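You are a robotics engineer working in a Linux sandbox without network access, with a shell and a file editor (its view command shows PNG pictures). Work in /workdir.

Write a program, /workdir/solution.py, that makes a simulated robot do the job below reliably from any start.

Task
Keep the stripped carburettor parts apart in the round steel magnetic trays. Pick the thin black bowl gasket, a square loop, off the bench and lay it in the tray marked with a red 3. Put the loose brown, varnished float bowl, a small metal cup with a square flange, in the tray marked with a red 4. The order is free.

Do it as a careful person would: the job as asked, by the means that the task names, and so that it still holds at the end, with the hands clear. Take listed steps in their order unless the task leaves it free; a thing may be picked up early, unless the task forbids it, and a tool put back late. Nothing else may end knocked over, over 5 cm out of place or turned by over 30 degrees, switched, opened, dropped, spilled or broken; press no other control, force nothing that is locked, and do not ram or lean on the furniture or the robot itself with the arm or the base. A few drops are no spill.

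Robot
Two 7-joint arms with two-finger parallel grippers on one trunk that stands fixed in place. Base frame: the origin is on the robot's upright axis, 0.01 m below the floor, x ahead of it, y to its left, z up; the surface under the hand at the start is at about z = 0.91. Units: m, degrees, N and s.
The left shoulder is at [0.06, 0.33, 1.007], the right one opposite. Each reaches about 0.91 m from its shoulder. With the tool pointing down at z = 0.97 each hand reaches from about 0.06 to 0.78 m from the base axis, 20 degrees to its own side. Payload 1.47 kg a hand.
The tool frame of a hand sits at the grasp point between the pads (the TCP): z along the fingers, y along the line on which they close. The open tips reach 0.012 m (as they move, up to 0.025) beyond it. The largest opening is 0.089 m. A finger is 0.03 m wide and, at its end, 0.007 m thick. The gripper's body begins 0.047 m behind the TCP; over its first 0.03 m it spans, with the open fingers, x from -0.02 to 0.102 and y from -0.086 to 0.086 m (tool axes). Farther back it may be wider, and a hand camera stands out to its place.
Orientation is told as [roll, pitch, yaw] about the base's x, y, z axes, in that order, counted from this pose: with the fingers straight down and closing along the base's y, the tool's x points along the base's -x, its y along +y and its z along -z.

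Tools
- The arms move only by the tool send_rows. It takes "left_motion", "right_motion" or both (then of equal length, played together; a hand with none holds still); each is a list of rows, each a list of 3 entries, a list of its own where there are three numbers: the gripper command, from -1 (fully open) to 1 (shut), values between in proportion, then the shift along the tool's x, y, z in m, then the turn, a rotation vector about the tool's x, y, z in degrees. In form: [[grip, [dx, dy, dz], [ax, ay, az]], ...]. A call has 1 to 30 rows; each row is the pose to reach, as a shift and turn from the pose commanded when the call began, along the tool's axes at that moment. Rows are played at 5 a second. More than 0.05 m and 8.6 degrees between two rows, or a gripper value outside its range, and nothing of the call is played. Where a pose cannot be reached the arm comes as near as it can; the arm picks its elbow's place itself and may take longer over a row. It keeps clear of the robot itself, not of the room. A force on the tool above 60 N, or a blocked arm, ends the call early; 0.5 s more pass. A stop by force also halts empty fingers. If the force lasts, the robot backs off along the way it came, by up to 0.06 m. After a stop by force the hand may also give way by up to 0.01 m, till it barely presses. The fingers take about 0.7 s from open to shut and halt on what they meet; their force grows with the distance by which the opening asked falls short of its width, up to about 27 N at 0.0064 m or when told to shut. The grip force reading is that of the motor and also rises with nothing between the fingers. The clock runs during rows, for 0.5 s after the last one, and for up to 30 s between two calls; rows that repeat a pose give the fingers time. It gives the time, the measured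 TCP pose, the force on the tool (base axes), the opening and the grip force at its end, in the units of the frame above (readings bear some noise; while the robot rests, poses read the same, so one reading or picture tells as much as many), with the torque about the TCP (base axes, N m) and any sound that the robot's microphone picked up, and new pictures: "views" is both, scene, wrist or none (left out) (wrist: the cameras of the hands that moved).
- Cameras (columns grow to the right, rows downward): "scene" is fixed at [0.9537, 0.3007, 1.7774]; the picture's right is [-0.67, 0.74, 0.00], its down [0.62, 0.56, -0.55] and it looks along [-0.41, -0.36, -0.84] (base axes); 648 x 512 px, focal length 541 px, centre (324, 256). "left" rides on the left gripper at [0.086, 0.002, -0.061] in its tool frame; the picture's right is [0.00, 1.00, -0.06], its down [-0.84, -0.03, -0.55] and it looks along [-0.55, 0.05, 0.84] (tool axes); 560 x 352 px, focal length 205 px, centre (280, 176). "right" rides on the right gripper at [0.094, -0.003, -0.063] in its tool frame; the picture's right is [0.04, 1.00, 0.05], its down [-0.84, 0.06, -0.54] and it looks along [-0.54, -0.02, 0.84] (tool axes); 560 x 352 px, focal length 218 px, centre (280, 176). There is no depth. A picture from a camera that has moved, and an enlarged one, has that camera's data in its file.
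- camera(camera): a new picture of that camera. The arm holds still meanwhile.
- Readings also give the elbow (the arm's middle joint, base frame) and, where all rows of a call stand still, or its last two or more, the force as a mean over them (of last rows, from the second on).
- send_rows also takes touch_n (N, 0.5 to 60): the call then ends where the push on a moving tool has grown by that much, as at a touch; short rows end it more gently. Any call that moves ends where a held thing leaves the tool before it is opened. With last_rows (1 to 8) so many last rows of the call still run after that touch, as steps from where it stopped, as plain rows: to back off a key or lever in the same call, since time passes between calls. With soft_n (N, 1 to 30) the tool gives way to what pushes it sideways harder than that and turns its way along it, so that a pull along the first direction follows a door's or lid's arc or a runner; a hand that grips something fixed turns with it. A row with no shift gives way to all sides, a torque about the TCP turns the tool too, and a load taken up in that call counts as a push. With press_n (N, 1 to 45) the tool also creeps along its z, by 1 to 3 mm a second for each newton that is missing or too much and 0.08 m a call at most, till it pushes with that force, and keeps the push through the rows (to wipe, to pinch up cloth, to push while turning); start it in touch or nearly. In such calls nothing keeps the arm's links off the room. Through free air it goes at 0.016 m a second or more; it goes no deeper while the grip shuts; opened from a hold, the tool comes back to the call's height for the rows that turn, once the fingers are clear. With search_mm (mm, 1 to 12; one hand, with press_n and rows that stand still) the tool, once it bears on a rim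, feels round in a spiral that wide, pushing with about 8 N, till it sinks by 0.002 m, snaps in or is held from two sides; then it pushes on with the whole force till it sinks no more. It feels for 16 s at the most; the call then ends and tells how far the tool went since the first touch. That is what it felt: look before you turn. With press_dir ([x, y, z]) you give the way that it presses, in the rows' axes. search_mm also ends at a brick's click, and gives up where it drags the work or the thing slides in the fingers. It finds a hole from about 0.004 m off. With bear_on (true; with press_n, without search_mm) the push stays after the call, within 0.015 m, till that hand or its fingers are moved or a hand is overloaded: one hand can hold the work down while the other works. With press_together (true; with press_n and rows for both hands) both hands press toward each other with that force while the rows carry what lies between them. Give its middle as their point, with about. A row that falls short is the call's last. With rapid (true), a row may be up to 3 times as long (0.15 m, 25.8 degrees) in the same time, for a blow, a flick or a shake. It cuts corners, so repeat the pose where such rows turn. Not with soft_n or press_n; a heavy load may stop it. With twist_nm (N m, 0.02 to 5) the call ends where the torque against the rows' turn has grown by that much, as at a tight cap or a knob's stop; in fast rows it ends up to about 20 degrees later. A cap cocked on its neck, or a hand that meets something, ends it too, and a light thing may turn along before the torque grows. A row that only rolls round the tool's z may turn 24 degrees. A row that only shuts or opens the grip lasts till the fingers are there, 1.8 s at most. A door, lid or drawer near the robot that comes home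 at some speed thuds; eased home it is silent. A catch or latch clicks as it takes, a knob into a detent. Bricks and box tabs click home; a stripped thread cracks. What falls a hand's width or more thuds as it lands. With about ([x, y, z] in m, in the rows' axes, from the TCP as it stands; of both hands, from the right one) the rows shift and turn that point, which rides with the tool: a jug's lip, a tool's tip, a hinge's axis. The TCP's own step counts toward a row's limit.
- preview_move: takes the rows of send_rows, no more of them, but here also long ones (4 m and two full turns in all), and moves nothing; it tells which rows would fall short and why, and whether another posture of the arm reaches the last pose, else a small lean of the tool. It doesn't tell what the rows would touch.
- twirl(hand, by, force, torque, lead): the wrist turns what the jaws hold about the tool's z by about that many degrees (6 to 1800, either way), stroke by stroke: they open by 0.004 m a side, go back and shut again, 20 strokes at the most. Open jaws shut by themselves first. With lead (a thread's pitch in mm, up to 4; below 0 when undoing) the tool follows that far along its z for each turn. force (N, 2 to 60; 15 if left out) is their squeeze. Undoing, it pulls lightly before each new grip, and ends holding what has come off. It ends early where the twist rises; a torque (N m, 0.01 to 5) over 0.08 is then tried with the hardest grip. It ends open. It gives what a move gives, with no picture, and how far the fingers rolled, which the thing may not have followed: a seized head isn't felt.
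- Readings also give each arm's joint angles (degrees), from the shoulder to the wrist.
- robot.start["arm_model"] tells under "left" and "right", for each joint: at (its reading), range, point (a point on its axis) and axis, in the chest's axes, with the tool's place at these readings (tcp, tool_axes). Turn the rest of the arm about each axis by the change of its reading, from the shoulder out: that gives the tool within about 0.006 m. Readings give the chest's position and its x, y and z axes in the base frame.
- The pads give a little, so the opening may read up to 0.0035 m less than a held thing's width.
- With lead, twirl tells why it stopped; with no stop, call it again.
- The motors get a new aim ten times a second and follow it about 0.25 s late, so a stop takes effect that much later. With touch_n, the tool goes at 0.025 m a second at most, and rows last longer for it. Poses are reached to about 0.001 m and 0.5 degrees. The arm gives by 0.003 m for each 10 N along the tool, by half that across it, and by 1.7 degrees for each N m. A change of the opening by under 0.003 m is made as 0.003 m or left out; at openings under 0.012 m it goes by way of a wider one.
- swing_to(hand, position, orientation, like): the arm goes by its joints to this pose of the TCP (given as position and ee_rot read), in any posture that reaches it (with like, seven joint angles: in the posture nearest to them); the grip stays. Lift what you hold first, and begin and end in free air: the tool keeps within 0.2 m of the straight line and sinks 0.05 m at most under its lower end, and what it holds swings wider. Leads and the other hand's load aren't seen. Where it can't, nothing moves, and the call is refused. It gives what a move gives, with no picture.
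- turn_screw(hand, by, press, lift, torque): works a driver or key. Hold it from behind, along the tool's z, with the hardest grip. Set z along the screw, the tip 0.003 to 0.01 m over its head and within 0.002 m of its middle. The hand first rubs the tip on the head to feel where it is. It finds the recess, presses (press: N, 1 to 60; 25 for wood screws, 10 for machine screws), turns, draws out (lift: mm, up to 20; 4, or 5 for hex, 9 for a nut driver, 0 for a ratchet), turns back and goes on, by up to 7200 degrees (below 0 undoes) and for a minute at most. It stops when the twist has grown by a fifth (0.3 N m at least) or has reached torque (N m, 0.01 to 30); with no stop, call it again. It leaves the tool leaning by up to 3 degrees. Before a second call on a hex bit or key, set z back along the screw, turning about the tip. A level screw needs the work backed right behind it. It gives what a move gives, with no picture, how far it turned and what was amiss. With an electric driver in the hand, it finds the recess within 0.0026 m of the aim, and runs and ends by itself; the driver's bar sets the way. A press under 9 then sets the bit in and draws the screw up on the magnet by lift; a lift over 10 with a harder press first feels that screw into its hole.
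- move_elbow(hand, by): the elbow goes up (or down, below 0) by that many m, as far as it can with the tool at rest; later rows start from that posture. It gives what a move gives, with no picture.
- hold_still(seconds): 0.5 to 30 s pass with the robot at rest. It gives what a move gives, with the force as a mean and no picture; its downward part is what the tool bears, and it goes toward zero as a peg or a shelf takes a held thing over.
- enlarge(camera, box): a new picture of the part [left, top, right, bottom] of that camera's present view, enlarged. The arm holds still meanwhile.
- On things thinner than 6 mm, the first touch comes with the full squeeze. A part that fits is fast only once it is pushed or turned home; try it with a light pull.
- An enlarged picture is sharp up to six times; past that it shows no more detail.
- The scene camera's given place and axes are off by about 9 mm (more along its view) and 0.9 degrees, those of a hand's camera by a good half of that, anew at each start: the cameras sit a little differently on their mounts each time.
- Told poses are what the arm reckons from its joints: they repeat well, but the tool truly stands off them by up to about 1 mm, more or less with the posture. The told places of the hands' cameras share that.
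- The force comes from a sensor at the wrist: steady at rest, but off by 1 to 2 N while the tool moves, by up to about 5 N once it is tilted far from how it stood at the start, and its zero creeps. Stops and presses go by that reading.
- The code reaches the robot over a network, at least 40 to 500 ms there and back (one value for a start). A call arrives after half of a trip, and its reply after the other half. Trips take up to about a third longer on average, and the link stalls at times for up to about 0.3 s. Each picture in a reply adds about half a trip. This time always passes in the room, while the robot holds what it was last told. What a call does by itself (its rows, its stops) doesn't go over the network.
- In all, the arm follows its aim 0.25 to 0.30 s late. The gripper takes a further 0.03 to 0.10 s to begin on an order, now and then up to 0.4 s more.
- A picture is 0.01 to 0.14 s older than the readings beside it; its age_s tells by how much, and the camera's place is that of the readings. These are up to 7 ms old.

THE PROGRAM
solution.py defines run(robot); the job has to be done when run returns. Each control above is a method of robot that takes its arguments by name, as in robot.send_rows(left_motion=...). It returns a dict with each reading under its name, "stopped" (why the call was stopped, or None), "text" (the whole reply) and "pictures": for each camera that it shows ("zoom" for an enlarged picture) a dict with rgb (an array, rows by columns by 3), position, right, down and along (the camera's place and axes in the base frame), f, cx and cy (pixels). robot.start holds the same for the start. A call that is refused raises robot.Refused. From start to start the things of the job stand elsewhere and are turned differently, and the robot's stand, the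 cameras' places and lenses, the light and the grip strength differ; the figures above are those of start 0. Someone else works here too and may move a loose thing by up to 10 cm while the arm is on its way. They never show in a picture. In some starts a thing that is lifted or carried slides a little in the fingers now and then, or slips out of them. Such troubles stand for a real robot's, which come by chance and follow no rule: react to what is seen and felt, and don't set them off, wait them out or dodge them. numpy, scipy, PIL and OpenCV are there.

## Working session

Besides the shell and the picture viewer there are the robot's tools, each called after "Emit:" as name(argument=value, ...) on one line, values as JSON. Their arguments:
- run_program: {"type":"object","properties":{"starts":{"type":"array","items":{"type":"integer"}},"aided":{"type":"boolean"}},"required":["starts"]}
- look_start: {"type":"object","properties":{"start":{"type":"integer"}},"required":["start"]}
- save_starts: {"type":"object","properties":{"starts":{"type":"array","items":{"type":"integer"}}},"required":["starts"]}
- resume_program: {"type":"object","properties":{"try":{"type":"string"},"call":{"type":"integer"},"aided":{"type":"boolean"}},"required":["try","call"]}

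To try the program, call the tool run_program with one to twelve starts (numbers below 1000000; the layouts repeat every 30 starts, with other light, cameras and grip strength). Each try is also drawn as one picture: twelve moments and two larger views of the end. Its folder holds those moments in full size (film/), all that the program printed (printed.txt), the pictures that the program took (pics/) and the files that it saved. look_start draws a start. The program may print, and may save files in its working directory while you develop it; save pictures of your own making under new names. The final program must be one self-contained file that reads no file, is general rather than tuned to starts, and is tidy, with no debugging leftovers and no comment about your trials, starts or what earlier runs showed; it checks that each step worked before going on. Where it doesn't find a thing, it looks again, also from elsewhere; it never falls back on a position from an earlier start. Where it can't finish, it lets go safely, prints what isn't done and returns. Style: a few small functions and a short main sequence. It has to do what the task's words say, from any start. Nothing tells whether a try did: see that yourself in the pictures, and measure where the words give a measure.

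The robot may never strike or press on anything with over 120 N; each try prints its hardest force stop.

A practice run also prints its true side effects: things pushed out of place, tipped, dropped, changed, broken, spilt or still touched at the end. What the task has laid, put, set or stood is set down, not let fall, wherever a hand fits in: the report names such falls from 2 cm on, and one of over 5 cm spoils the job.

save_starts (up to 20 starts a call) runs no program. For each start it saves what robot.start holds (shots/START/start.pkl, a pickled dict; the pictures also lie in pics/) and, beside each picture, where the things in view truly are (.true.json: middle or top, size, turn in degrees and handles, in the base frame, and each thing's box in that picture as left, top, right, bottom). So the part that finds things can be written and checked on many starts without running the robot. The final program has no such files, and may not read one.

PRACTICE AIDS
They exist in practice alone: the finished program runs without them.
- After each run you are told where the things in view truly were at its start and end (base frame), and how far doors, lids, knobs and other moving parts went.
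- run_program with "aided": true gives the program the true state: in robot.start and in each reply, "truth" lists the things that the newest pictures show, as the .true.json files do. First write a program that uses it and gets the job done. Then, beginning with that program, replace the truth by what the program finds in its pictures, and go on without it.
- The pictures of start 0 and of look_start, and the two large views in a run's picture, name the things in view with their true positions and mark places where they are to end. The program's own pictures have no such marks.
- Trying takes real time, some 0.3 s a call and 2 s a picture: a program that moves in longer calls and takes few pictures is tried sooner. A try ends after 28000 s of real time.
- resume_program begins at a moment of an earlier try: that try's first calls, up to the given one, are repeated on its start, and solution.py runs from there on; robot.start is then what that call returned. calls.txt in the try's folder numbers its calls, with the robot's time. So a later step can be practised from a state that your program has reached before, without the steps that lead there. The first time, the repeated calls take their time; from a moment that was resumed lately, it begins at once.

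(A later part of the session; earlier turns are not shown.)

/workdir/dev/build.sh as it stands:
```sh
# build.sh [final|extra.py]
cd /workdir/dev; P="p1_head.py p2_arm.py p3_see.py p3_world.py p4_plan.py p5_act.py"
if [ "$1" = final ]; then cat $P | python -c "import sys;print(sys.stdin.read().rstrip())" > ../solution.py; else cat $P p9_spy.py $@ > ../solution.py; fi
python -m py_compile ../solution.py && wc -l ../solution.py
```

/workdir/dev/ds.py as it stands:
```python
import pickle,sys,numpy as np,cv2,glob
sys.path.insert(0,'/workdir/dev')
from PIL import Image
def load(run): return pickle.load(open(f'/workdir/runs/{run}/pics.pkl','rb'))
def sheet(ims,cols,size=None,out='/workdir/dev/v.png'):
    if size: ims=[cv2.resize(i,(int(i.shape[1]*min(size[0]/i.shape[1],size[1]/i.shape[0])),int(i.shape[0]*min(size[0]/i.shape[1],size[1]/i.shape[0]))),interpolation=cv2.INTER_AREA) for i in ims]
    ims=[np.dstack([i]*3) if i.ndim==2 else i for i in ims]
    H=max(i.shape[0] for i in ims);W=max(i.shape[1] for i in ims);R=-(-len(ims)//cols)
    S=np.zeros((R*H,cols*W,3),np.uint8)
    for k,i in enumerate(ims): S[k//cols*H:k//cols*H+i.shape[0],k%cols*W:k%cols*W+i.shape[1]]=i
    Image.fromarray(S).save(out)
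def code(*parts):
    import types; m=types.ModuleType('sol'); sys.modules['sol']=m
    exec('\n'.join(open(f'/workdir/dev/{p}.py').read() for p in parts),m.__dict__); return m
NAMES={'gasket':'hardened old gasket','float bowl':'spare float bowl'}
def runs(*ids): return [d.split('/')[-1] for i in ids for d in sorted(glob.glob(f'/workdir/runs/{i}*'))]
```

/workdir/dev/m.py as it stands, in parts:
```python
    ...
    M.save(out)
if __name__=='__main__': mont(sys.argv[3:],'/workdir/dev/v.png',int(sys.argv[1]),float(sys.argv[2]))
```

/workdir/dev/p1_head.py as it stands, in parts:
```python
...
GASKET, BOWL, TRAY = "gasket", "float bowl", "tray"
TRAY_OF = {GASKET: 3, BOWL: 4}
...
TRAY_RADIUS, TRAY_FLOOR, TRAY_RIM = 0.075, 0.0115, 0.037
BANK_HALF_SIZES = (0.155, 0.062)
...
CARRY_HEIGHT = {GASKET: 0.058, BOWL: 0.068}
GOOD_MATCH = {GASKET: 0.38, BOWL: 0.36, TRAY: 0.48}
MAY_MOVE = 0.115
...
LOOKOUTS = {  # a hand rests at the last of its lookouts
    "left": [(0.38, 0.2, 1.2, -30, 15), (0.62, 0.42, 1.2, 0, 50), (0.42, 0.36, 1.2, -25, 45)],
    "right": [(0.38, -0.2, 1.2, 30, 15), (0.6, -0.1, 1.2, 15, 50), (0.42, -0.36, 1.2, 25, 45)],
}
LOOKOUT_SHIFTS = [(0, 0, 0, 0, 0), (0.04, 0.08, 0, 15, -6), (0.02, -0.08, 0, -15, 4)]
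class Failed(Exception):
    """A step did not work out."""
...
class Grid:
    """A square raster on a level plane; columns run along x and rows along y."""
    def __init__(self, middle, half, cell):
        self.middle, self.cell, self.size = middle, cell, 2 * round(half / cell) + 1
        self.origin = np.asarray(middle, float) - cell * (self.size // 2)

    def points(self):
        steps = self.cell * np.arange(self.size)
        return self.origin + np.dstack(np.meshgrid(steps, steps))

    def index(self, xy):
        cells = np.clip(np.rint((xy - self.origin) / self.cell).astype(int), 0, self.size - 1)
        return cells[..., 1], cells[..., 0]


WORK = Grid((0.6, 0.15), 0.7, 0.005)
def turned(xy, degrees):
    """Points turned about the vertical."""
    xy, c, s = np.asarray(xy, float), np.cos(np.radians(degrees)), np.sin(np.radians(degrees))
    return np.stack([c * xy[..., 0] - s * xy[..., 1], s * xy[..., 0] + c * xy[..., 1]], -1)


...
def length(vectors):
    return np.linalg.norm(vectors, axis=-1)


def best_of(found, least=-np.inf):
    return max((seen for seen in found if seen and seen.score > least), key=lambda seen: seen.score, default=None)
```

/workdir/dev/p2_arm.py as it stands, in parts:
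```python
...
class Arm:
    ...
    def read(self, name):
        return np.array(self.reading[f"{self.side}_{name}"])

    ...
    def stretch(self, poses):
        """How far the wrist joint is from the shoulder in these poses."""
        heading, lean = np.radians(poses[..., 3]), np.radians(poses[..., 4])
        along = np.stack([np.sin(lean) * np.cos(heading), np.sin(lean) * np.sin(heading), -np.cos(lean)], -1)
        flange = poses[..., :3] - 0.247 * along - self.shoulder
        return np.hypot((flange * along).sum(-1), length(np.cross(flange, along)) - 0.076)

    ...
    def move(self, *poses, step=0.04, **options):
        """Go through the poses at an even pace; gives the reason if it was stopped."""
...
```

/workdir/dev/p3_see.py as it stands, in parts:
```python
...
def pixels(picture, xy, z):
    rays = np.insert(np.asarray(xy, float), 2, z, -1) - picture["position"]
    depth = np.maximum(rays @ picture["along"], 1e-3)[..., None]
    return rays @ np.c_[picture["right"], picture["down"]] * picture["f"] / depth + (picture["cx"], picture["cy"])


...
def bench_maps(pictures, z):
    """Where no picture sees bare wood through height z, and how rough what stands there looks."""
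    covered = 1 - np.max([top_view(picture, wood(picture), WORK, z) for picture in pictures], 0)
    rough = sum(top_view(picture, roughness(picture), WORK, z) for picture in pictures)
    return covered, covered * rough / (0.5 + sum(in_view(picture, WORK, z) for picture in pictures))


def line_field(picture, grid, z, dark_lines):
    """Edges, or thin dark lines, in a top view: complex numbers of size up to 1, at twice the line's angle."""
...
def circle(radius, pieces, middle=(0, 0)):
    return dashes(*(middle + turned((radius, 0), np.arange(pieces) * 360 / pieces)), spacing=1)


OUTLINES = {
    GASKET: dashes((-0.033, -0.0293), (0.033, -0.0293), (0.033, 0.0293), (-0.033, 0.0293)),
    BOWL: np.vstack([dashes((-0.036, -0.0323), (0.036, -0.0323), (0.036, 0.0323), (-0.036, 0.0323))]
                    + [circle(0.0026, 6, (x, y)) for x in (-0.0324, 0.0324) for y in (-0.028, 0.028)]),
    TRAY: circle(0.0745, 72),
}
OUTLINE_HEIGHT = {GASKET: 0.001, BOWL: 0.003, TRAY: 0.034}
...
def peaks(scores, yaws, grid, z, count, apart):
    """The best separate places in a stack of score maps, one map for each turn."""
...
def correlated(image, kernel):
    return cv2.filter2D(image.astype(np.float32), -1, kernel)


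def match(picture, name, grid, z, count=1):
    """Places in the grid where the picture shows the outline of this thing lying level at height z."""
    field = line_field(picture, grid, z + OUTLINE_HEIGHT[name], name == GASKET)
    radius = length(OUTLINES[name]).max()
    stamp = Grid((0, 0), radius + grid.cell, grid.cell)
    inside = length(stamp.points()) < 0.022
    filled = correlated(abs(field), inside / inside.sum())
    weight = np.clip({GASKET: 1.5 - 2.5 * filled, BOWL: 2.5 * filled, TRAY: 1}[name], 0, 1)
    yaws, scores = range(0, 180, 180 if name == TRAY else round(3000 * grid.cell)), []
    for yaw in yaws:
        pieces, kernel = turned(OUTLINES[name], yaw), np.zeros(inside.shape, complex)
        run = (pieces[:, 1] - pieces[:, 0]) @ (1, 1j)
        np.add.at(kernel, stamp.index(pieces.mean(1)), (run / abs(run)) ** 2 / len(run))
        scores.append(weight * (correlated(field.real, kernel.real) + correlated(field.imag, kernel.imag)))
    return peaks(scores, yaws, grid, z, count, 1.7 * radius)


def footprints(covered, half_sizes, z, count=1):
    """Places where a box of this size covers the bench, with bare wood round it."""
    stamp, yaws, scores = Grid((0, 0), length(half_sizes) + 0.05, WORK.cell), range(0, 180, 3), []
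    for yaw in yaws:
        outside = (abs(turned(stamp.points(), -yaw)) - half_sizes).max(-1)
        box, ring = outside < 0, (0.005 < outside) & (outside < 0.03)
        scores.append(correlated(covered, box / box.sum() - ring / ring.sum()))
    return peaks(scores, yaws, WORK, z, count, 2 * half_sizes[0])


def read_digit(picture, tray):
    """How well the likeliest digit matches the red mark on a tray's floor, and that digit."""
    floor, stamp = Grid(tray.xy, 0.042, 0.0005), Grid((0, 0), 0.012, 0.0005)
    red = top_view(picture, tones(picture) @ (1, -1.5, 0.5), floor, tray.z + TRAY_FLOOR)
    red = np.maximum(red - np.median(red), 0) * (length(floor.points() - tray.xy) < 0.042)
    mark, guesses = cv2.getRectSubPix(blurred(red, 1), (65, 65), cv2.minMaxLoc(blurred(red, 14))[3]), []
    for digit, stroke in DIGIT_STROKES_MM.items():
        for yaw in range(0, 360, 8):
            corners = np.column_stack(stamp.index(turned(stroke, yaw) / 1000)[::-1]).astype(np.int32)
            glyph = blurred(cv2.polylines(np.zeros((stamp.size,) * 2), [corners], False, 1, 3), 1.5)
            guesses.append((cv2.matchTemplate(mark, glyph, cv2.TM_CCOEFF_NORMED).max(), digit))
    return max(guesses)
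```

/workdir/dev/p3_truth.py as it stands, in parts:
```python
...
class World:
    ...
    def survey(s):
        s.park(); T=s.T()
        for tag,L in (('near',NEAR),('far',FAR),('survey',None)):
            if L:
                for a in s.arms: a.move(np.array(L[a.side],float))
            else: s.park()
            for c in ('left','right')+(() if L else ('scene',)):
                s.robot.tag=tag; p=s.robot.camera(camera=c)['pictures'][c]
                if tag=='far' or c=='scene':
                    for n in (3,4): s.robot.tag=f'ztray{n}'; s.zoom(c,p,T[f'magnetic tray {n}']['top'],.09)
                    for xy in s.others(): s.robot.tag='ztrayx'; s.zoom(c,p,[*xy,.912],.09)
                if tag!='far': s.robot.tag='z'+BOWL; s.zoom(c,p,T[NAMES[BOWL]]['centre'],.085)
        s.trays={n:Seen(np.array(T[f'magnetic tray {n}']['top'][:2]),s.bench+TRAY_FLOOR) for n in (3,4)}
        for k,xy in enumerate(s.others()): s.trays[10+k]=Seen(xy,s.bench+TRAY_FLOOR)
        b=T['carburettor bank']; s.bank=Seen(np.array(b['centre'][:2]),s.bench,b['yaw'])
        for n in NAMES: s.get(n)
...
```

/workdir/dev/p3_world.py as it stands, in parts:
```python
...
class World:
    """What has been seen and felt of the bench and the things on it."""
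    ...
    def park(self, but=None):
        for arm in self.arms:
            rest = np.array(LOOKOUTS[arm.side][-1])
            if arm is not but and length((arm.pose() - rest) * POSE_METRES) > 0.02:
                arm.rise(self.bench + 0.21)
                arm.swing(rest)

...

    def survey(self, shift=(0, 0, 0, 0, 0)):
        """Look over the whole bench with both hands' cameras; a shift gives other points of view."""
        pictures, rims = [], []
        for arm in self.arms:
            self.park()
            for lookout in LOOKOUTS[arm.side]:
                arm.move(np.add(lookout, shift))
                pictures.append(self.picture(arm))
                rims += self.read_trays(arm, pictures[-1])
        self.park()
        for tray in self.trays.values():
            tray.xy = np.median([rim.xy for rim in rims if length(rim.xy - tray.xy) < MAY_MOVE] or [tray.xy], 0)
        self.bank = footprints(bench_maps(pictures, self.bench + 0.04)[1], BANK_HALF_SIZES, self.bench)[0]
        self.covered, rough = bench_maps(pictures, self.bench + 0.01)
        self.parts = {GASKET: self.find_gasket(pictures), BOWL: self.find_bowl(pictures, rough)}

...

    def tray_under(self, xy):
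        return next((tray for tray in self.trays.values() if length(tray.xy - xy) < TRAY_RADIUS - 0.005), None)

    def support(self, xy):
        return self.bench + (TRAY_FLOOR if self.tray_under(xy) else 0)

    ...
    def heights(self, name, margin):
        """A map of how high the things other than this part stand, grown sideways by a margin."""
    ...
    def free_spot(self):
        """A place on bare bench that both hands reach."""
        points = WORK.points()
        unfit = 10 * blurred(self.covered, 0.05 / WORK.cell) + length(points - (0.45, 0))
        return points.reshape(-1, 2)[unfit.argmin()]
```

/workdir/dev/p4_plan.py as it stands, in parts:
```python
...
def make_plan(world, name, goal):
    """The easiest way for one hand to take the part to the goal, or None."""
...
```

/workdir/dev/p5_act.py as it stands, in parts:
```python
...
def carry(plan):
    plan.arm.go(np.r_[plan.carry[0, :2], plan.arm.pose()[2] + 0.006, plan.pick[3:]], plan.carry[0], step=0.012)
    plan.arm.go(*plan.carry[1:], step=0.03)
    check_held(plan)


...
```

```bash
cd /workdir/dev && cat > sum.sh <<'E'
for d in /workdir/runs/$1_*; do echo "== ${d##*/} short:$(grep -c preview $d/log.txt) $(grep -o 'elb [0-9.]*' $d/log.txt | sort | head -1)"; grep -E '!!|^[^ ]|^  [^ #]|^    [^ ]' $d/log.txt | grep -v ' lies in tray' | sed -E 's/ \[.*elb//; s/float bowl/bowl/' | cut -c1-190; done
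E
bash sum.sh 019; grep -h -E '# (digit|bowls)' ../runs/019*/log.txt
```

```text
== 019_start310 short:0 elb 1.0841
SURVEY gaske:0.57,2mm,1d float:1.36,5mm,-4d 1:0.77 2:0.86 3:0.77,7mm 4:0.81,3mm bank:0.70,9mm,2d z 0.9 cpu 17
PLAN gasket [0.38  0.086] 168 left lean 30 head -12 -10 gc 0.0 goal [0.876 0.3  ] str 0.618 maxlift 0.084 cpu 0.3
LOOK gaske:0.67,4mm,1d
LOOK 3:0.72,5mm
SURVEY gaske:0.45,12mm,2d float:1.39,1mm,-4d 1:0.77 2:0.86 3:0.77,9mm 4:0.81,2mm bank:0.71,5mm,2d z 0.907 cpu 15
PLAN bowl [ 0.766 -0.259] 92 NONE cpu 0.1
PLAN bowl [ 0.766 -0.259] 92 right lean 25 head 2 0 gc 0 goal [0.45 0.  ] str 0.384 maxlift 0.068 cpu 0.2
LOOK float:0.47,6mm,0d
SURVEY gaske:0.43,5mm,2d float:1.33,7mm,-3d 1:0.77 2:0.86 3:0.77,9mm 4:0.81,2mm bank:0.70,5mm,-1d z 0.907 cpu 15
PLAN bowl [0.457 0.008] 88 left lean 38 head -2 -2 gc 0 goal [0.871 0.067] str 0.645 maxlift 0.068 cpu 0.2
LOOK float:0.62,5mm,-1d
LOOK 4:0.73,4mm
SURVEY gaske:0.52,2mm,2d bowl:NONE!! 1:0.77 2:0.86 3:0.77,5mm 4:0.81,6mm bank:0.71,4mm,-1d z 0.907 cpu 14
bowl: it or its tray was not found
SURVEY gaske:0.49,13mm,-1d float:1.31,8mm,4d 1:0.77 2:0.86 3:0.77,9mm 4:0.81,1mm bank:0.69,4mm,2d z 0.907 cpu 15
PLAN bowl [0.873 0.079] 92 left lean 42 head 2 6 gc 0 goal [0.87  0.072] str 0.638 maxlift 0.058 cpu 0.2
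LOOK float:0.51,3mm,-1d
LOOK 4:0.74,4mm
SURVEY gaske:0.45,12mm,-1d float:1.31,19mm,19d 1:0.77 2:0.86 3:0.77,9mm 4:0.81,2mm bank:0.70,5mm,-1d z 0.907 cpu 15
== 019_start311 short:0 elb 1.123
SURVEY gaske:0.77,9mm,-1d float:1.69,13mm,-2d 1:0.85 2:0.79 4:0.91,8mm bank:0.74,12mm,2d z 0.9 cpu 18
gasket: it or its tray was not found
SURVEY gaske:0.77,9mm,-1d float:1.60,10mm,2d 1:0.85 2:0.79 4:0.91,8mm bank:0.74,12mm,2d z 0.9 cpu 17
gasket: it or its tray was not found
SURVEY gaske:0.76,3mm,-1d float:1.39,8mm,2d 1:0.85 2:0.79 4:0.91,11mm bank:0.71,11mm,5d z 0.9 cpu 15
gasket: it or its tray was not found
SURVEY gaske:0.74,8mm,-1d float:1.78,14mm,-86d 1:0.85 2:0.79 3:0.80,5mm 4:0.91,10mm bank:0.76,17mm,2d z 0.9 cpu 16
PLAN gasket [0.291 0.052] 114 right lean 38 head 24 26 gc 0.0 goal [ 0.864 -0.063] str 0.62 maxlift 0.09 cpu 0.3
LOOK gaske:0.66,5mm,-1d
PLAN gasket [0.302 0.044] 114 right lean 38 head 24 26 gc 0.0 goal [ 0.864 -0.063] str 0.62 maxlift 0.09 cpu 0.3
LOOK gaske:0.66,11mm,-1d
LOOK 3:0.69,8mm
SURVEY gaske:0.70,9mm,0d float:1.61,6mm,2d 1:0.85 2:0.79 3:0.80,12mm 4:0.91,7mm bank:0.73,12mm,2d z 0.906 cpu 15
PLAN bowl [ 0.328 -0.132] 148 right lean 15 head 58 58 gc 0 goal [ 0.672 -0.222] str 0.531 maxlift 0.068 cpu 0.2
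LOOK float:0.53,9mm,1d
PLAN bowl [ 0.338 -0.128] 147 right lean 15 head 57 58 gc 0 goal [ 0.672 -0.222] str 0.531 maxlift 0.068 cpu 0.2
LOOK float:0.51,9mm,1d
LOOK 4:0.55,10mm
SURVEY gaske:0.71,15mm,0d float:1.35,13mm,-4d 1:0.85 2:0.79 3:0.80,12mm 4:0.91,7mm bank:0.73,12mm,2d z 0.906 cpu 15
  # digit [0.65 0.55] 0.77 1 0.91
  # digit [0.76 0.43] 0.86 2 0.94
  # digit [0.88 0.06] 0.81 4 0.94
  # digit [0.88 0.3 ] 0.77 3 0.91
  # bowls [(1.36, 0.77, -0.26), (-0.1, 0.62, 0.49), (-0.23, 0.81, 0.1)]
  # bowls [(1.39, 0.77, -0.26), (0.32, 0.81, 0.33), (-0.27, 0.8, 0.1)]
  # bowls [(1.33, 0.46, 0.01), (0.29, 0.8, 0.33), (-0.21, 0.67, 0.57)]
  # bowls [(1.13, 0.86, 0.07), (1.03, 0.75, 0.8), (0.84, 0.89, 0.58)]
  # bowls [(1.31, 0.87, 0.08), (1.01, 0.9, 0.61), (0.57, 0.32, 0.57)]
  # bowls [(1.31, 0.88, 0.09), (0.95, 0.9, 0.6), (0.29, 0.81, 0.32)]
  # digit [0.86 0.26] 0.85 1 0.89
  # digit [0.87 0.1 ] 0.79 2 0.94
  # digit [ 0.87 -0.07] 0.85 1 0.68
  # digit [ 0.68 -0.22] 0.91 4 0.95
  # bowls [(1.69, 0.32, -0.14), (0.99, 0.83, 0.77), (0.84, 0.77, -0.49)]
  # digit [ 0.87 -0.07] 0.89 1 0.68
  # bowls [(1.6, 0.33, -0.14), (1.03, 0.84, 0.76), (0.8, 0.77, -0.48)]
  # digit [ 0.87 -0.07] 0.89 1 0.62
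  # bowls [(1.39, 0.34, -0.13), (1.01, 0.83, 0.76), (0.73, 0.72, -0.56)]
  # digit [1.1 0.4] 0.85 4 0.5
  # digit [ 0.86 -0.06] 0.8 3 0.94
  # digit [1.18 0.43] 0.78 4 0.47
  # bowls [(1.78, 0.32, -0.14), (0.93, 0.93, -0.59), (0.08, 0.6, -0.15)]
  # bowls [(1.61, 0.33, -0.13), (1.0, 0.83, 0.76), (0.43, 0.86, -0.08)]
  # bowls [(1.35, 0.68, -0.23), (1.01, 0.83, 0.76), (0.84, 0.93, -0.6)]
```

View /workdir/runs/019_start310/film.png

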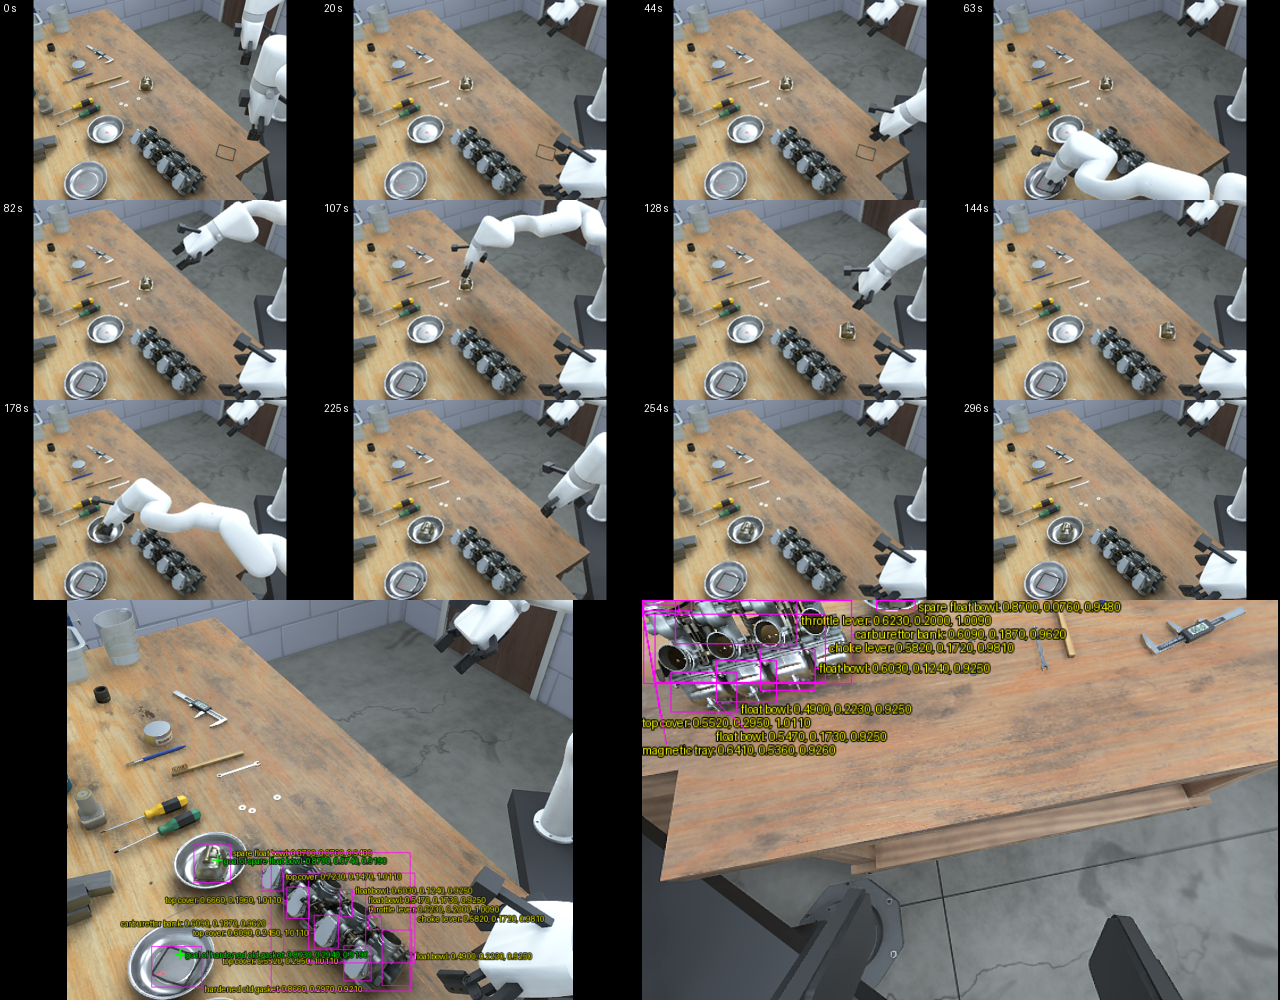

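```bash
cd /workdir/dev && python -c "
from ds import *
A=load('019_start311'); B=load('019_start310')
sheet([p['pic']['rgb'] for p in A if p['zoom']][2:6]+[p['pic']['rgb'] for p in A if p['tag']=='survey1' and not p['zoom']][4:5]+[p['pic']['rgb'] for p in A if p['tag']=='look tray'][1:]+[p['pic']['rgb'] for p in B if p['tag']=='survey4'],4,(450,300))"
```

```text
(no output)
```

View /workdir/dev/v.png

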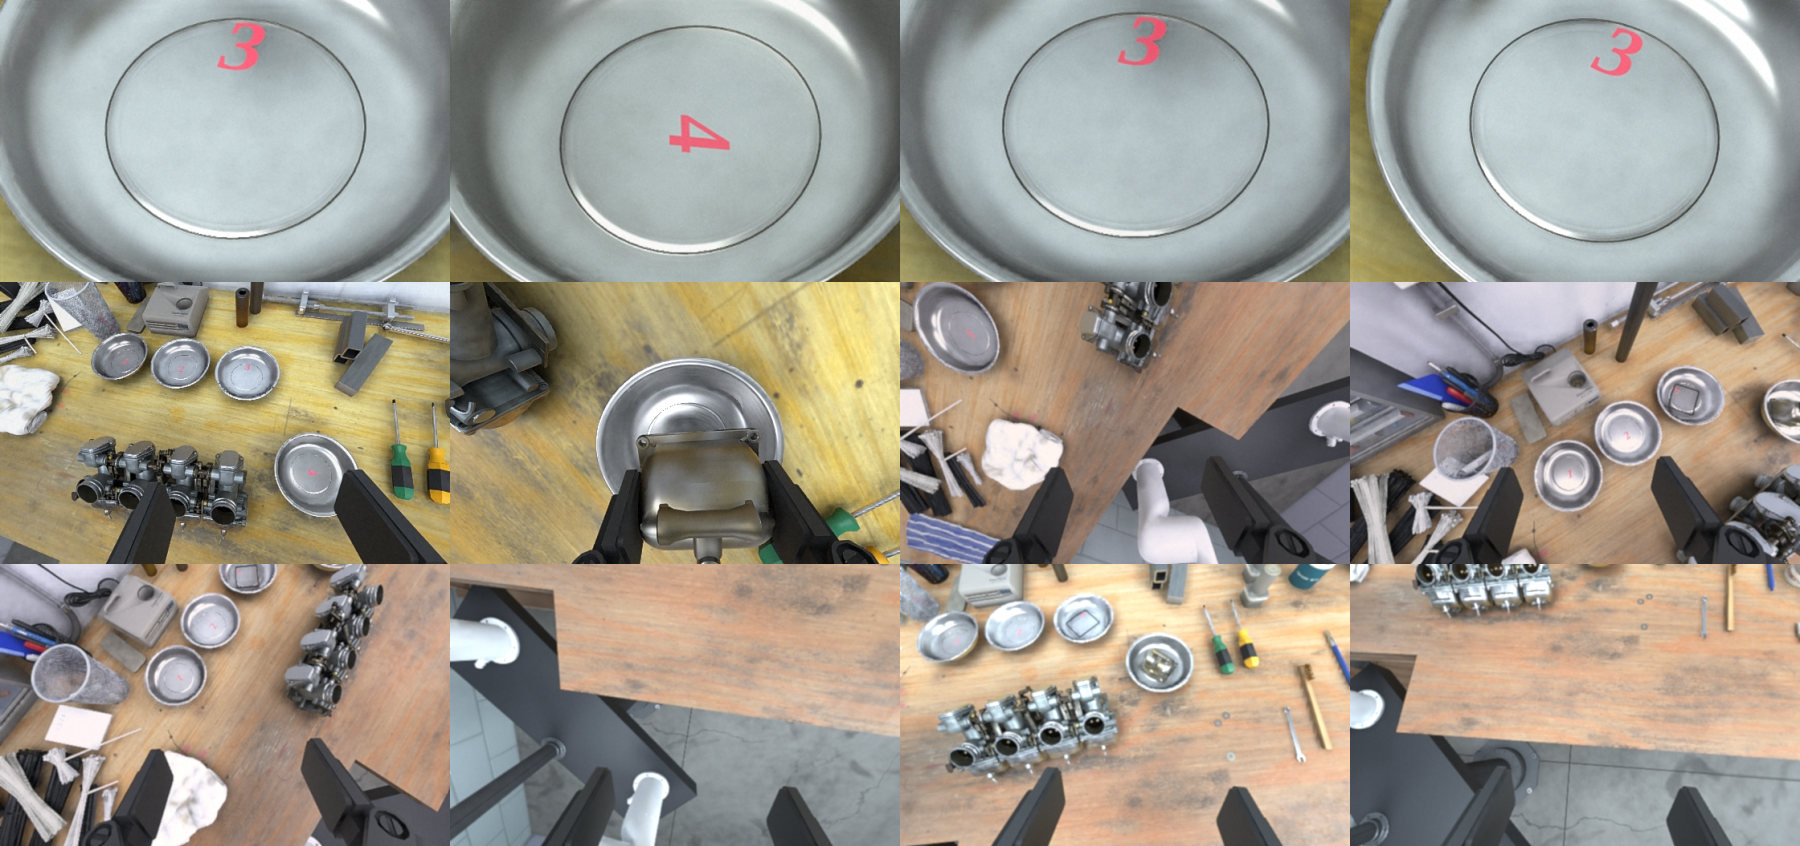

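```bash
cd /workdir/dev && python - <<'E'
s=open('p3_see.py').read()
a=s.index('def match'); b=s.index('def footprints')
s=s[:a]+'''def match(picture, name, area, z, count=1):
    """Places in a grid where the picture shows the outline of this thing lying level at height z."""
    radius = length(OUTLINES[name]).max() + area.cell
    grid, stamp = Grid(area.middle, area.half + radius, area.cell), Grid((0, 0), radius, area.cell)
    field = line_field(picture, grid, z + OUTLINE_HEIGHT[name], name == GASKET)
    inside = length(stamp.points()) < 0.022
    filled = correlated(abs(field), inside / inside.sum())
    weight = np.clip({GASKET: 1.5 - 2.5 * filled, BOWL: 2.5 * filled, TRAY: 1}[name], 0, 1)
    weight = weight * (length(grid.points() - area.middle) < area.half)
    yaws, scores = range(0, 180, 180 if name == TRAY else round(3000 * grid.cell)), []
    for yaw in yaws:
        pieces, kernel = turned(OUTLINES[name], yaw), np.zeros(inside.shape, complex)
        run = (pieces[:, 1] - pieces[:, 0]) @ (1, 1j)
        np.add.at(kernel, stamp.index(pieces.mean(1)), (run / abs(run)) ** 2 / len(run))
        scores.append(weight * (correlated(field.real, kernel.real) + correlated(field.imag, kernel.imag)))
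    return peaks(scores, yaws, grid, z, count, 1.7 * radius)


def examine(picture, name, xy, radius, z):
    """The best fine match near a place, allowing for the thing to look a little nearer or farther than it should."""
    area = Grid(xy, radius, 0.0015 if name == TRAY else 0.001)
    seen = best_of(match(picture, name, area, z + off)[0] for off in np.linspace(-0.018, 0.018, 7))
    ray = np.r_[seen.xy, seen.z + OUTLINE_HEIGHT[name]] - picture["position"]
    return replace(seen, xy=seen.xy + ray[:2] * (z - seen.z) / ray[2], z=z)


'''+s[b:]
s=s.replace('Grid(tray.xy, 0.042, 0.0005)','Grid(tray.xy, 0.055, 0.0005)').replace('tray.xy) < 0.042)','tray.xy) < floor.half)')
open('p3_see.py','w').write(s)
s=open('p1_head.py').read()
s=s.replace('self.middle, self.cell, self.size = middle, cell,','self.middle, self.half, self.cell, self.size = middle, half, cell,')
open('p1_head.py','w').write(s)
s=open('p3_world.py').read()
a=s.index('    def survey'); b=s.index('    def tray_under')
s=s[:a]+'''    def survey(self, shift=LOOKOUT_SHIFTS[0]):
        """Look over the whole bench with both hands' cameras; a shift gives other points of view."""
        pictures, rims = [], []
        self.park()
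        for arm in self.arms:
            for lookout in LOOKOUTS[arm.side]:
                arm.move(np.add(lookout, shift))
                pictures.append(self.picture(arm))
                rims += self.find_trays(arm, pictures[-1])
            self.park()
        for tray in self.trays.values():
            tray.xy = np.median([rim.xy for rim in rims if length(rim.xy - tray.xy) < MAY_MOVE] or [tray.xy], 0)
        self.bank = footprints(bench_maps(pictures, self.bench + 0.04)[1], BANK_HALF_SIZES, self.bench)[0]
        self.covered, rough = bench_maps(pictures, self.bench + 0.01)
        self.parts[GASKET] = self.find_gasket(pictures)
        self.parts[BOWL] = self.find_bowl(pictures, rough)

    def find_trays(self, arm, picture):
        """The trays' rims in a picture; new trays are enlarged to read their numbers."""
        guesses = match(picture, TRAY, Grid(WORK.middle, 0.7, 0.003), self.bench, 5)
        rims = [examine(picture, TRAY, guess.xy, 0.02, self.bench) for guess in guesses if guess.score > 0.68]
        for rim in rims:
            if all(length(rim.xy - tray.xy) > MAY_MOVE for tray in self.trays.values()):
                floor = pixels(picture, circle(0.06, 12, rim.xy)[:, 0], rim.z + TRAY_FLOOR)
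                box = np.clip([floor.min(0), floor.max(0)], 0, picture["rgb"].shape[1::-1]).astype(int)
                zoom = self.robot.enlarge(camera=arm.side, box=box.ravel().tolist())["pictures"]["zoom"]
                likeness, digit = read_digit(zoom, rim)
                if likeness > (self.trays[digit].score if digit in self.trays else 0.83):
                    self.trays[digit] = replace(rim, score=likeness)
        return rims

    def find_gasket(self, pictures):
        guesses = [match(picture, GASKET, Grid(WORK.middle, 0.6, 0.002), self.bench)[0] for picture in pictures]
        return best_of((examine(picture, GASKET, guess.xy, 0.02, self.support(guess.xy))
                        for picture, guess in zip(pictures, guesses)), GOOD_MATCH[GASKET])

    def find_bowl(self, pictures, rough):
        """The bowl is a glinting lump with a square flange, by itself on the bench or in a tray."""
        lumps = footprints(rough * (self.heights(BOWL, 0.01) < self.bench + 0.02), (0.035, 0.035), self.bench, 6)
        lumps += [replace(tray, score=2 * rough[length(WORK.points() - tray.xy) < 0.03].mean() - 0.6)
                  for tray in self.trays.values()]
        gasket, found = self.parts[GASKET], []
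        for lump in lumps:
            within_reach = min(length(lump.xy - arm.shoulder[:2]) for arm in self.arms) < 0.92
            if within_reach and not (gasket and length(lump.xy - gasket.xy) < 0.05):
                area = Grid(lump.xy, 0.025, 0.0015)
                views = [match(picture, BOWL, area, self.support(lump.xy))[0] for picture in pictures]
                likeness = lump.score + sum(sorted(view.score for view in views)[-2:])
                found.append(replace(best_of(views), score=likeness))
        return best_of(found, 1.15)

    def look(self, arm, name, xy):
        """A close look for a thing that was last seen at this place."""
        seen = examine(self.picture(arm), name, xy, MAY_MOVE, self.bench if name == TRAY else self.support(xy))
        if seen.score < GOOD_MATCH[name]:
            raise Failed(f"the {name} is not where it was")
        return seen

'''+s[b:]
open('p3_world.py','w').write(s)
E
cat > rp.py <<'E'
# offline replay of a survey: world(run,tag) ; plot plans
from ds import *
S=code('p1_head','p2_arm','p3_see','p3_world','p4_plan','p5_act')
START=pickle.load(open('/workdir/shots/0/start.pkl','rb'))
def world(run,tag='survey1',A=None):
    A=A or load(run); P=[p for p in A if not p['zoom'] and p['cam']!='scene' and (p['tag']==tag or p['tag'] in('near','far','survey'))]
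    if P[0]['tag']=='near': P=P[0::2]+P[1::2]
    T=A[max(i for i,p in enumerate(A) if any(p is q for q in P))]['T']; it=iter(P)
    class R:
        Refused=KeyError; start={**START,**P[-1]['state']}
        def camera(s,camera): return {'pictures':{camera:next(it)['pic']}}
        def enlarge(s,camera,box): return {'pictures':{'zoom':None}}
        def preview_move(s,**k): return {'text':''}
        def send_rows(s,**k): return {**s.start,'stopped':None}
        swing_to=send_rows
    w=S.World(R()); w.T=T; w.P=P
    def rd(z,rim):
        for n in(3,4):
            t=T.get(f'magnetic tray {n}')
            if t and S.length(rim.xy-t['top'][:2])<.05: return .9,n
        return (.9,10+len(w.trays)) if rim.xy[0]<.95 else (0,0)
    S.read_digit=rd; w.survey(); return w
def draw(w,plans):
    H=w.heights(S.GASKET,0)-w.bench; im=np.dstack([255-90*w.covered-1200*H]*3).clip(0,255).astype(np.uint8); im=cv2.resize(im,None,fx=2,fy=2)
    px=lambda xy:tuple(((xy-S.WORK.origin)/.0025).astype(int).tolist())
    for n,p in plans:
        for q in p.carry:
            c=q[:2]+S.turned(p.grip.offset,q[3]); up=q[2]-p.grip.depth-w.bench-S.CARRY_HEIGHT[n]
            cv2.circle(im,px(c),2,(255,0,0) if up>.004 else (0,150,0) if n==S.GASKET else (0,0,255),-1)
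        for q in p.carry[::6]: cv2.line(im,px(q[:2]),px(q[:2]-S.turned((.1,0),q[3])),(255,140,0) if p.arm.side=='left' else (200,0,200))
    return np.ascontiguousarray(im[40:500,90:440].transpose(1,0,2)[::-1,::-1])
if __name__=='__main__':
    ims=[]
    import os
    for r in runs(*sys.argv[1:]):
        f=f'/tmp/w_{r}.pkl'
        if os.path.exists(f):
            d=pickle.load(open(f,'rb'))
            class R:
                Refused=KeyError; start=d.pop('start')
                def preview_move(s,**k): return {'text':''}
            w=S.World(R()); w.__dict__.update(d)
        else:
            w=world(r); pickle.dump({'start':w.robot.start,**{k:v for k,v in w.__dict__.items() if k in('trays','parts','bank','covered','T')}},open(f,'wb'))
        plans=[(n,S.make_plan(w,n,w.trays[k].xy) or S.make_plan(w,n,w.free_spot())) for n,k in S.TRAY_OF.items()]
        print(r,*[f"{n[0]} {w.parts[n].score:.2f} {p.arm.side[0]} lean {p.grip.lean} str {p.arm.stretch(p.place):.3f} top {p.carry[:,2].max()-p.pick[2]:.3f} end {p.carry[-1,2]-p.pick[2]:.3f} |" for n,p in plans])
        im=draw(w,plans); cv2.putText(im,r[-3:],(5,340),0,.6,(0,0,0),2); ims.append(im)
    sheet(ims,4)
E
python rp.py 018 019
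```

```text
018_start301 g 0.66 l lean 40 str 0.627 top 0.071 end 0.058 | f 1.70 r lean 25 str 0.621 top 0.068 end 0.068 |
018_start302 g 0.69 r lean 30 str 0.635 top 0.089 end 0.058 | f 1.43 r lean 25 str 0.579 top 0.068 end 0.068 |
018_start303 g 0.70 l lean 30 str 0.619 top 0.058 end 0.058 | f 1.49 r lean 42 str 0.500 top 0.068 end 0.068 |
018_start304 g 0.67 l lean 33 str 0.620 top 0.058 end 0.058 | f 1.65 l lean 25 str 0.585 top 0.068 end 0.068 |
018_start305 g 0.48 l lean 38 str 0.621 top 0.089 end 0.058 | f 1.34 r lean 33 str 0.621 top 0.068 end 0.068 |
018_start306 g 0.72 l lean 20 str 0.620 top 0.058 end 0.058 | f 1.74 l lean 36 str 0.624 top 0.068 end 0.068 |
018_start307 g 0.70 l lean 30 str 0.626 top 0.089 end 0.058 | f 1.65 l lean 25 str 0.598 top 0.068 end 0.068 |
018_start308 g 0.68 r lean 40 str 0.637 top 0.062 end 0.058 | f 1.42 r lean 25 str 0.593 top 0.068 end 0.068 |
018_start316 g 0.63 l lean 20 str 0.617 top 0.073 end 0.058 | f 1.61 r lean 25 str 0.615 top 0.068 end 0.068 |
018_start322 g 0.66 l lean 33 str 0.619 top 0.062 end 0.058 | f 1.60 r lean 36 str 0.613 top 0.068 end 0.068 |
018_start328 g 0.66 l lean 33 str 0.627 top 0.058 end 0.058 | f 1.64 r lean 38 str 0.617 top 0.068 end 0.068 |
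018_start329 g 0.66 l lean 25 str 0.627 top 0.089 end 0.058 | f 1.66 l lean 15 str 0.551 top 0.068 end 0.068 |
019_start310 g 0.57 l lean 25 str 0.633 top 0.077 end 0.061 | f 1.36 r lean 25 str 0.388 top 0.068 end 0.068 |
019_start311 g 0.77 r lean 40 str 0.623 top 0.058 end 0.058 | f 1.69 r lean 15 str 0.534 top 0.068 end 0.068 |
```

View /workdir/dev/v.png

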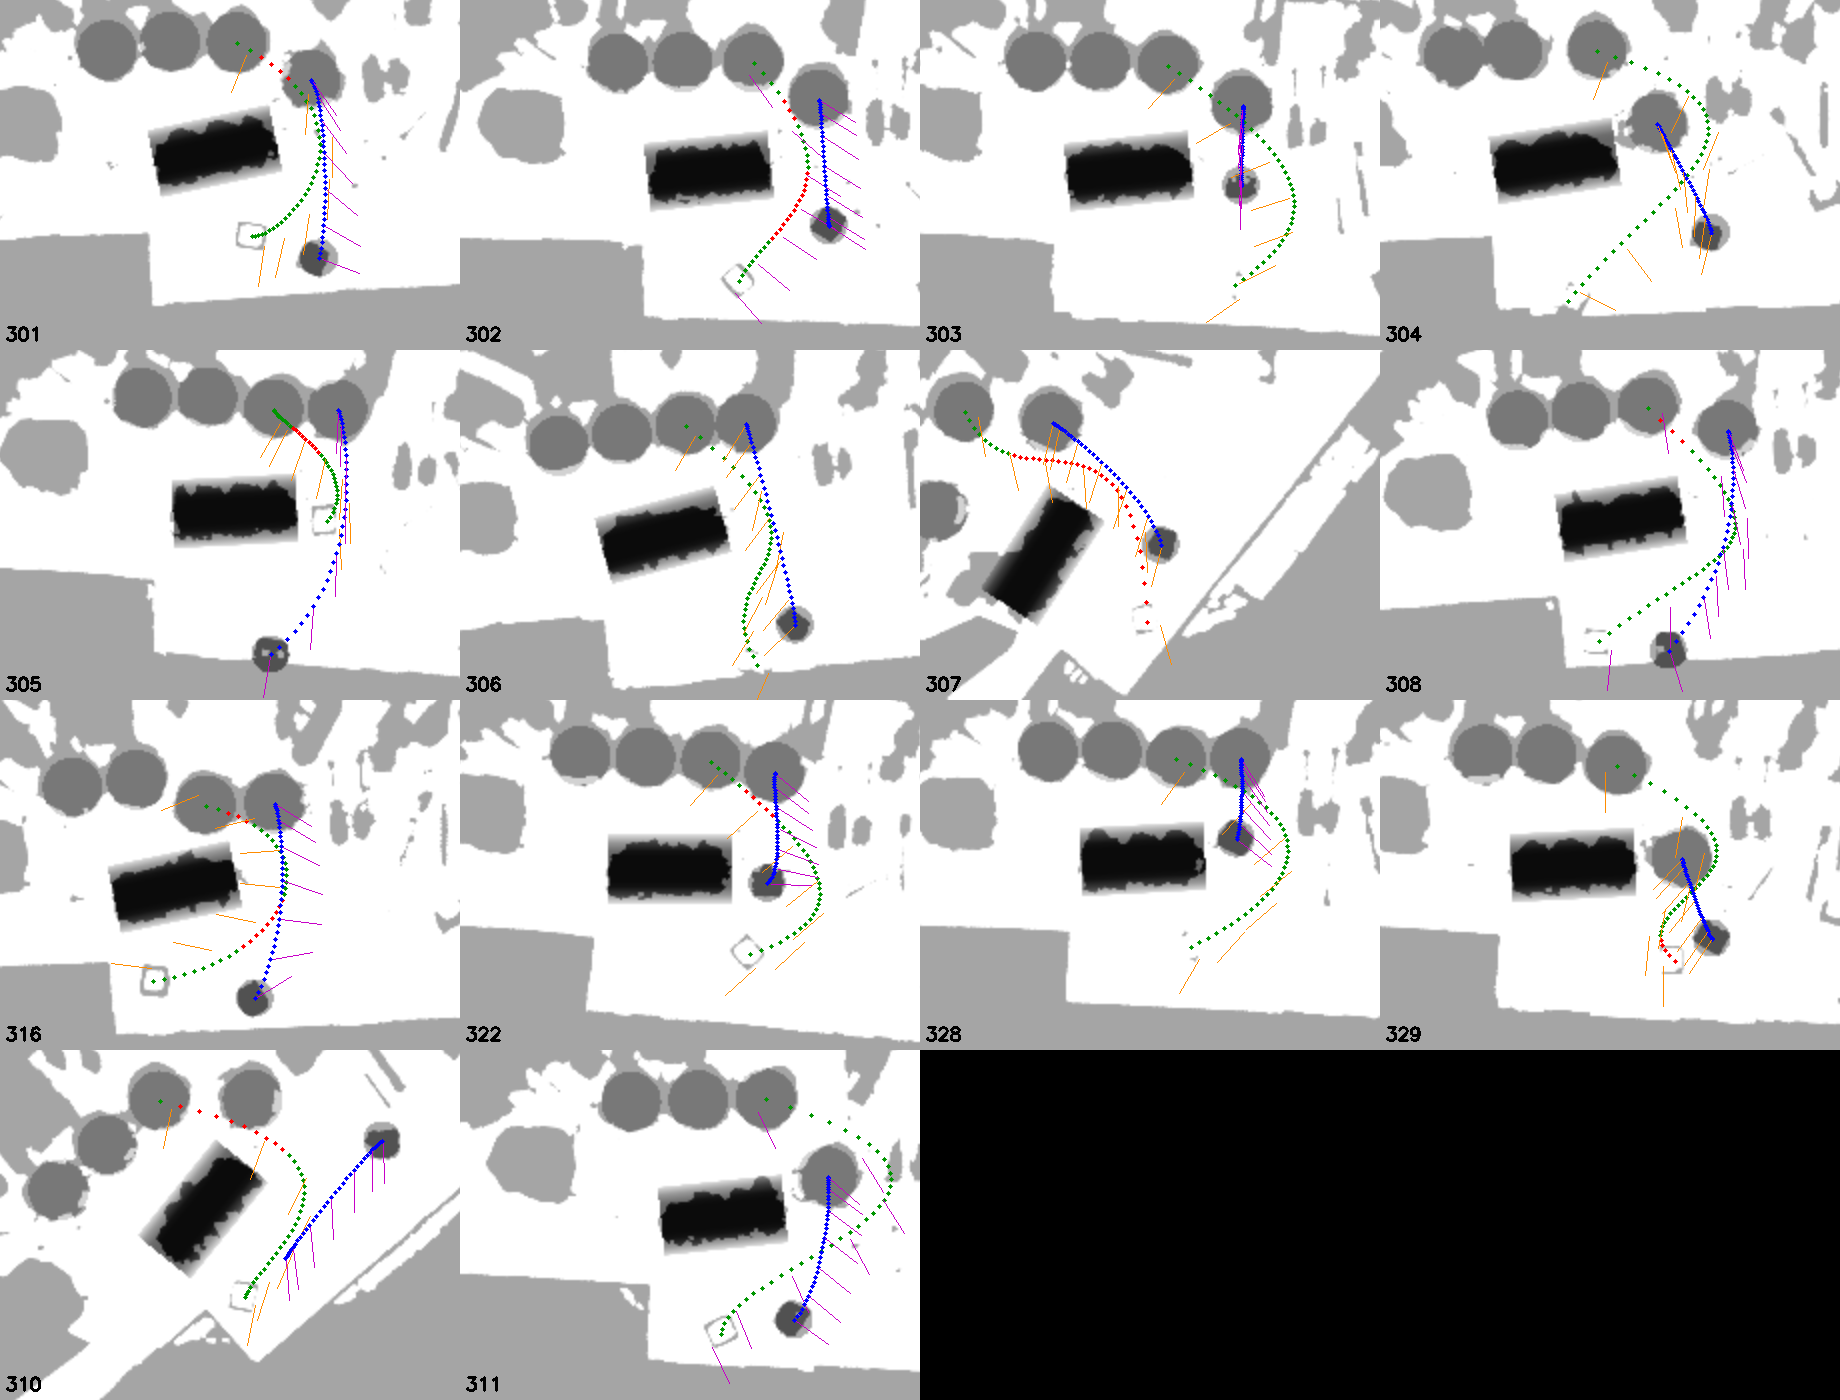

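```bash
cd /workdir/dev; bash build.sh
```

```text
793 ../solution.py
```

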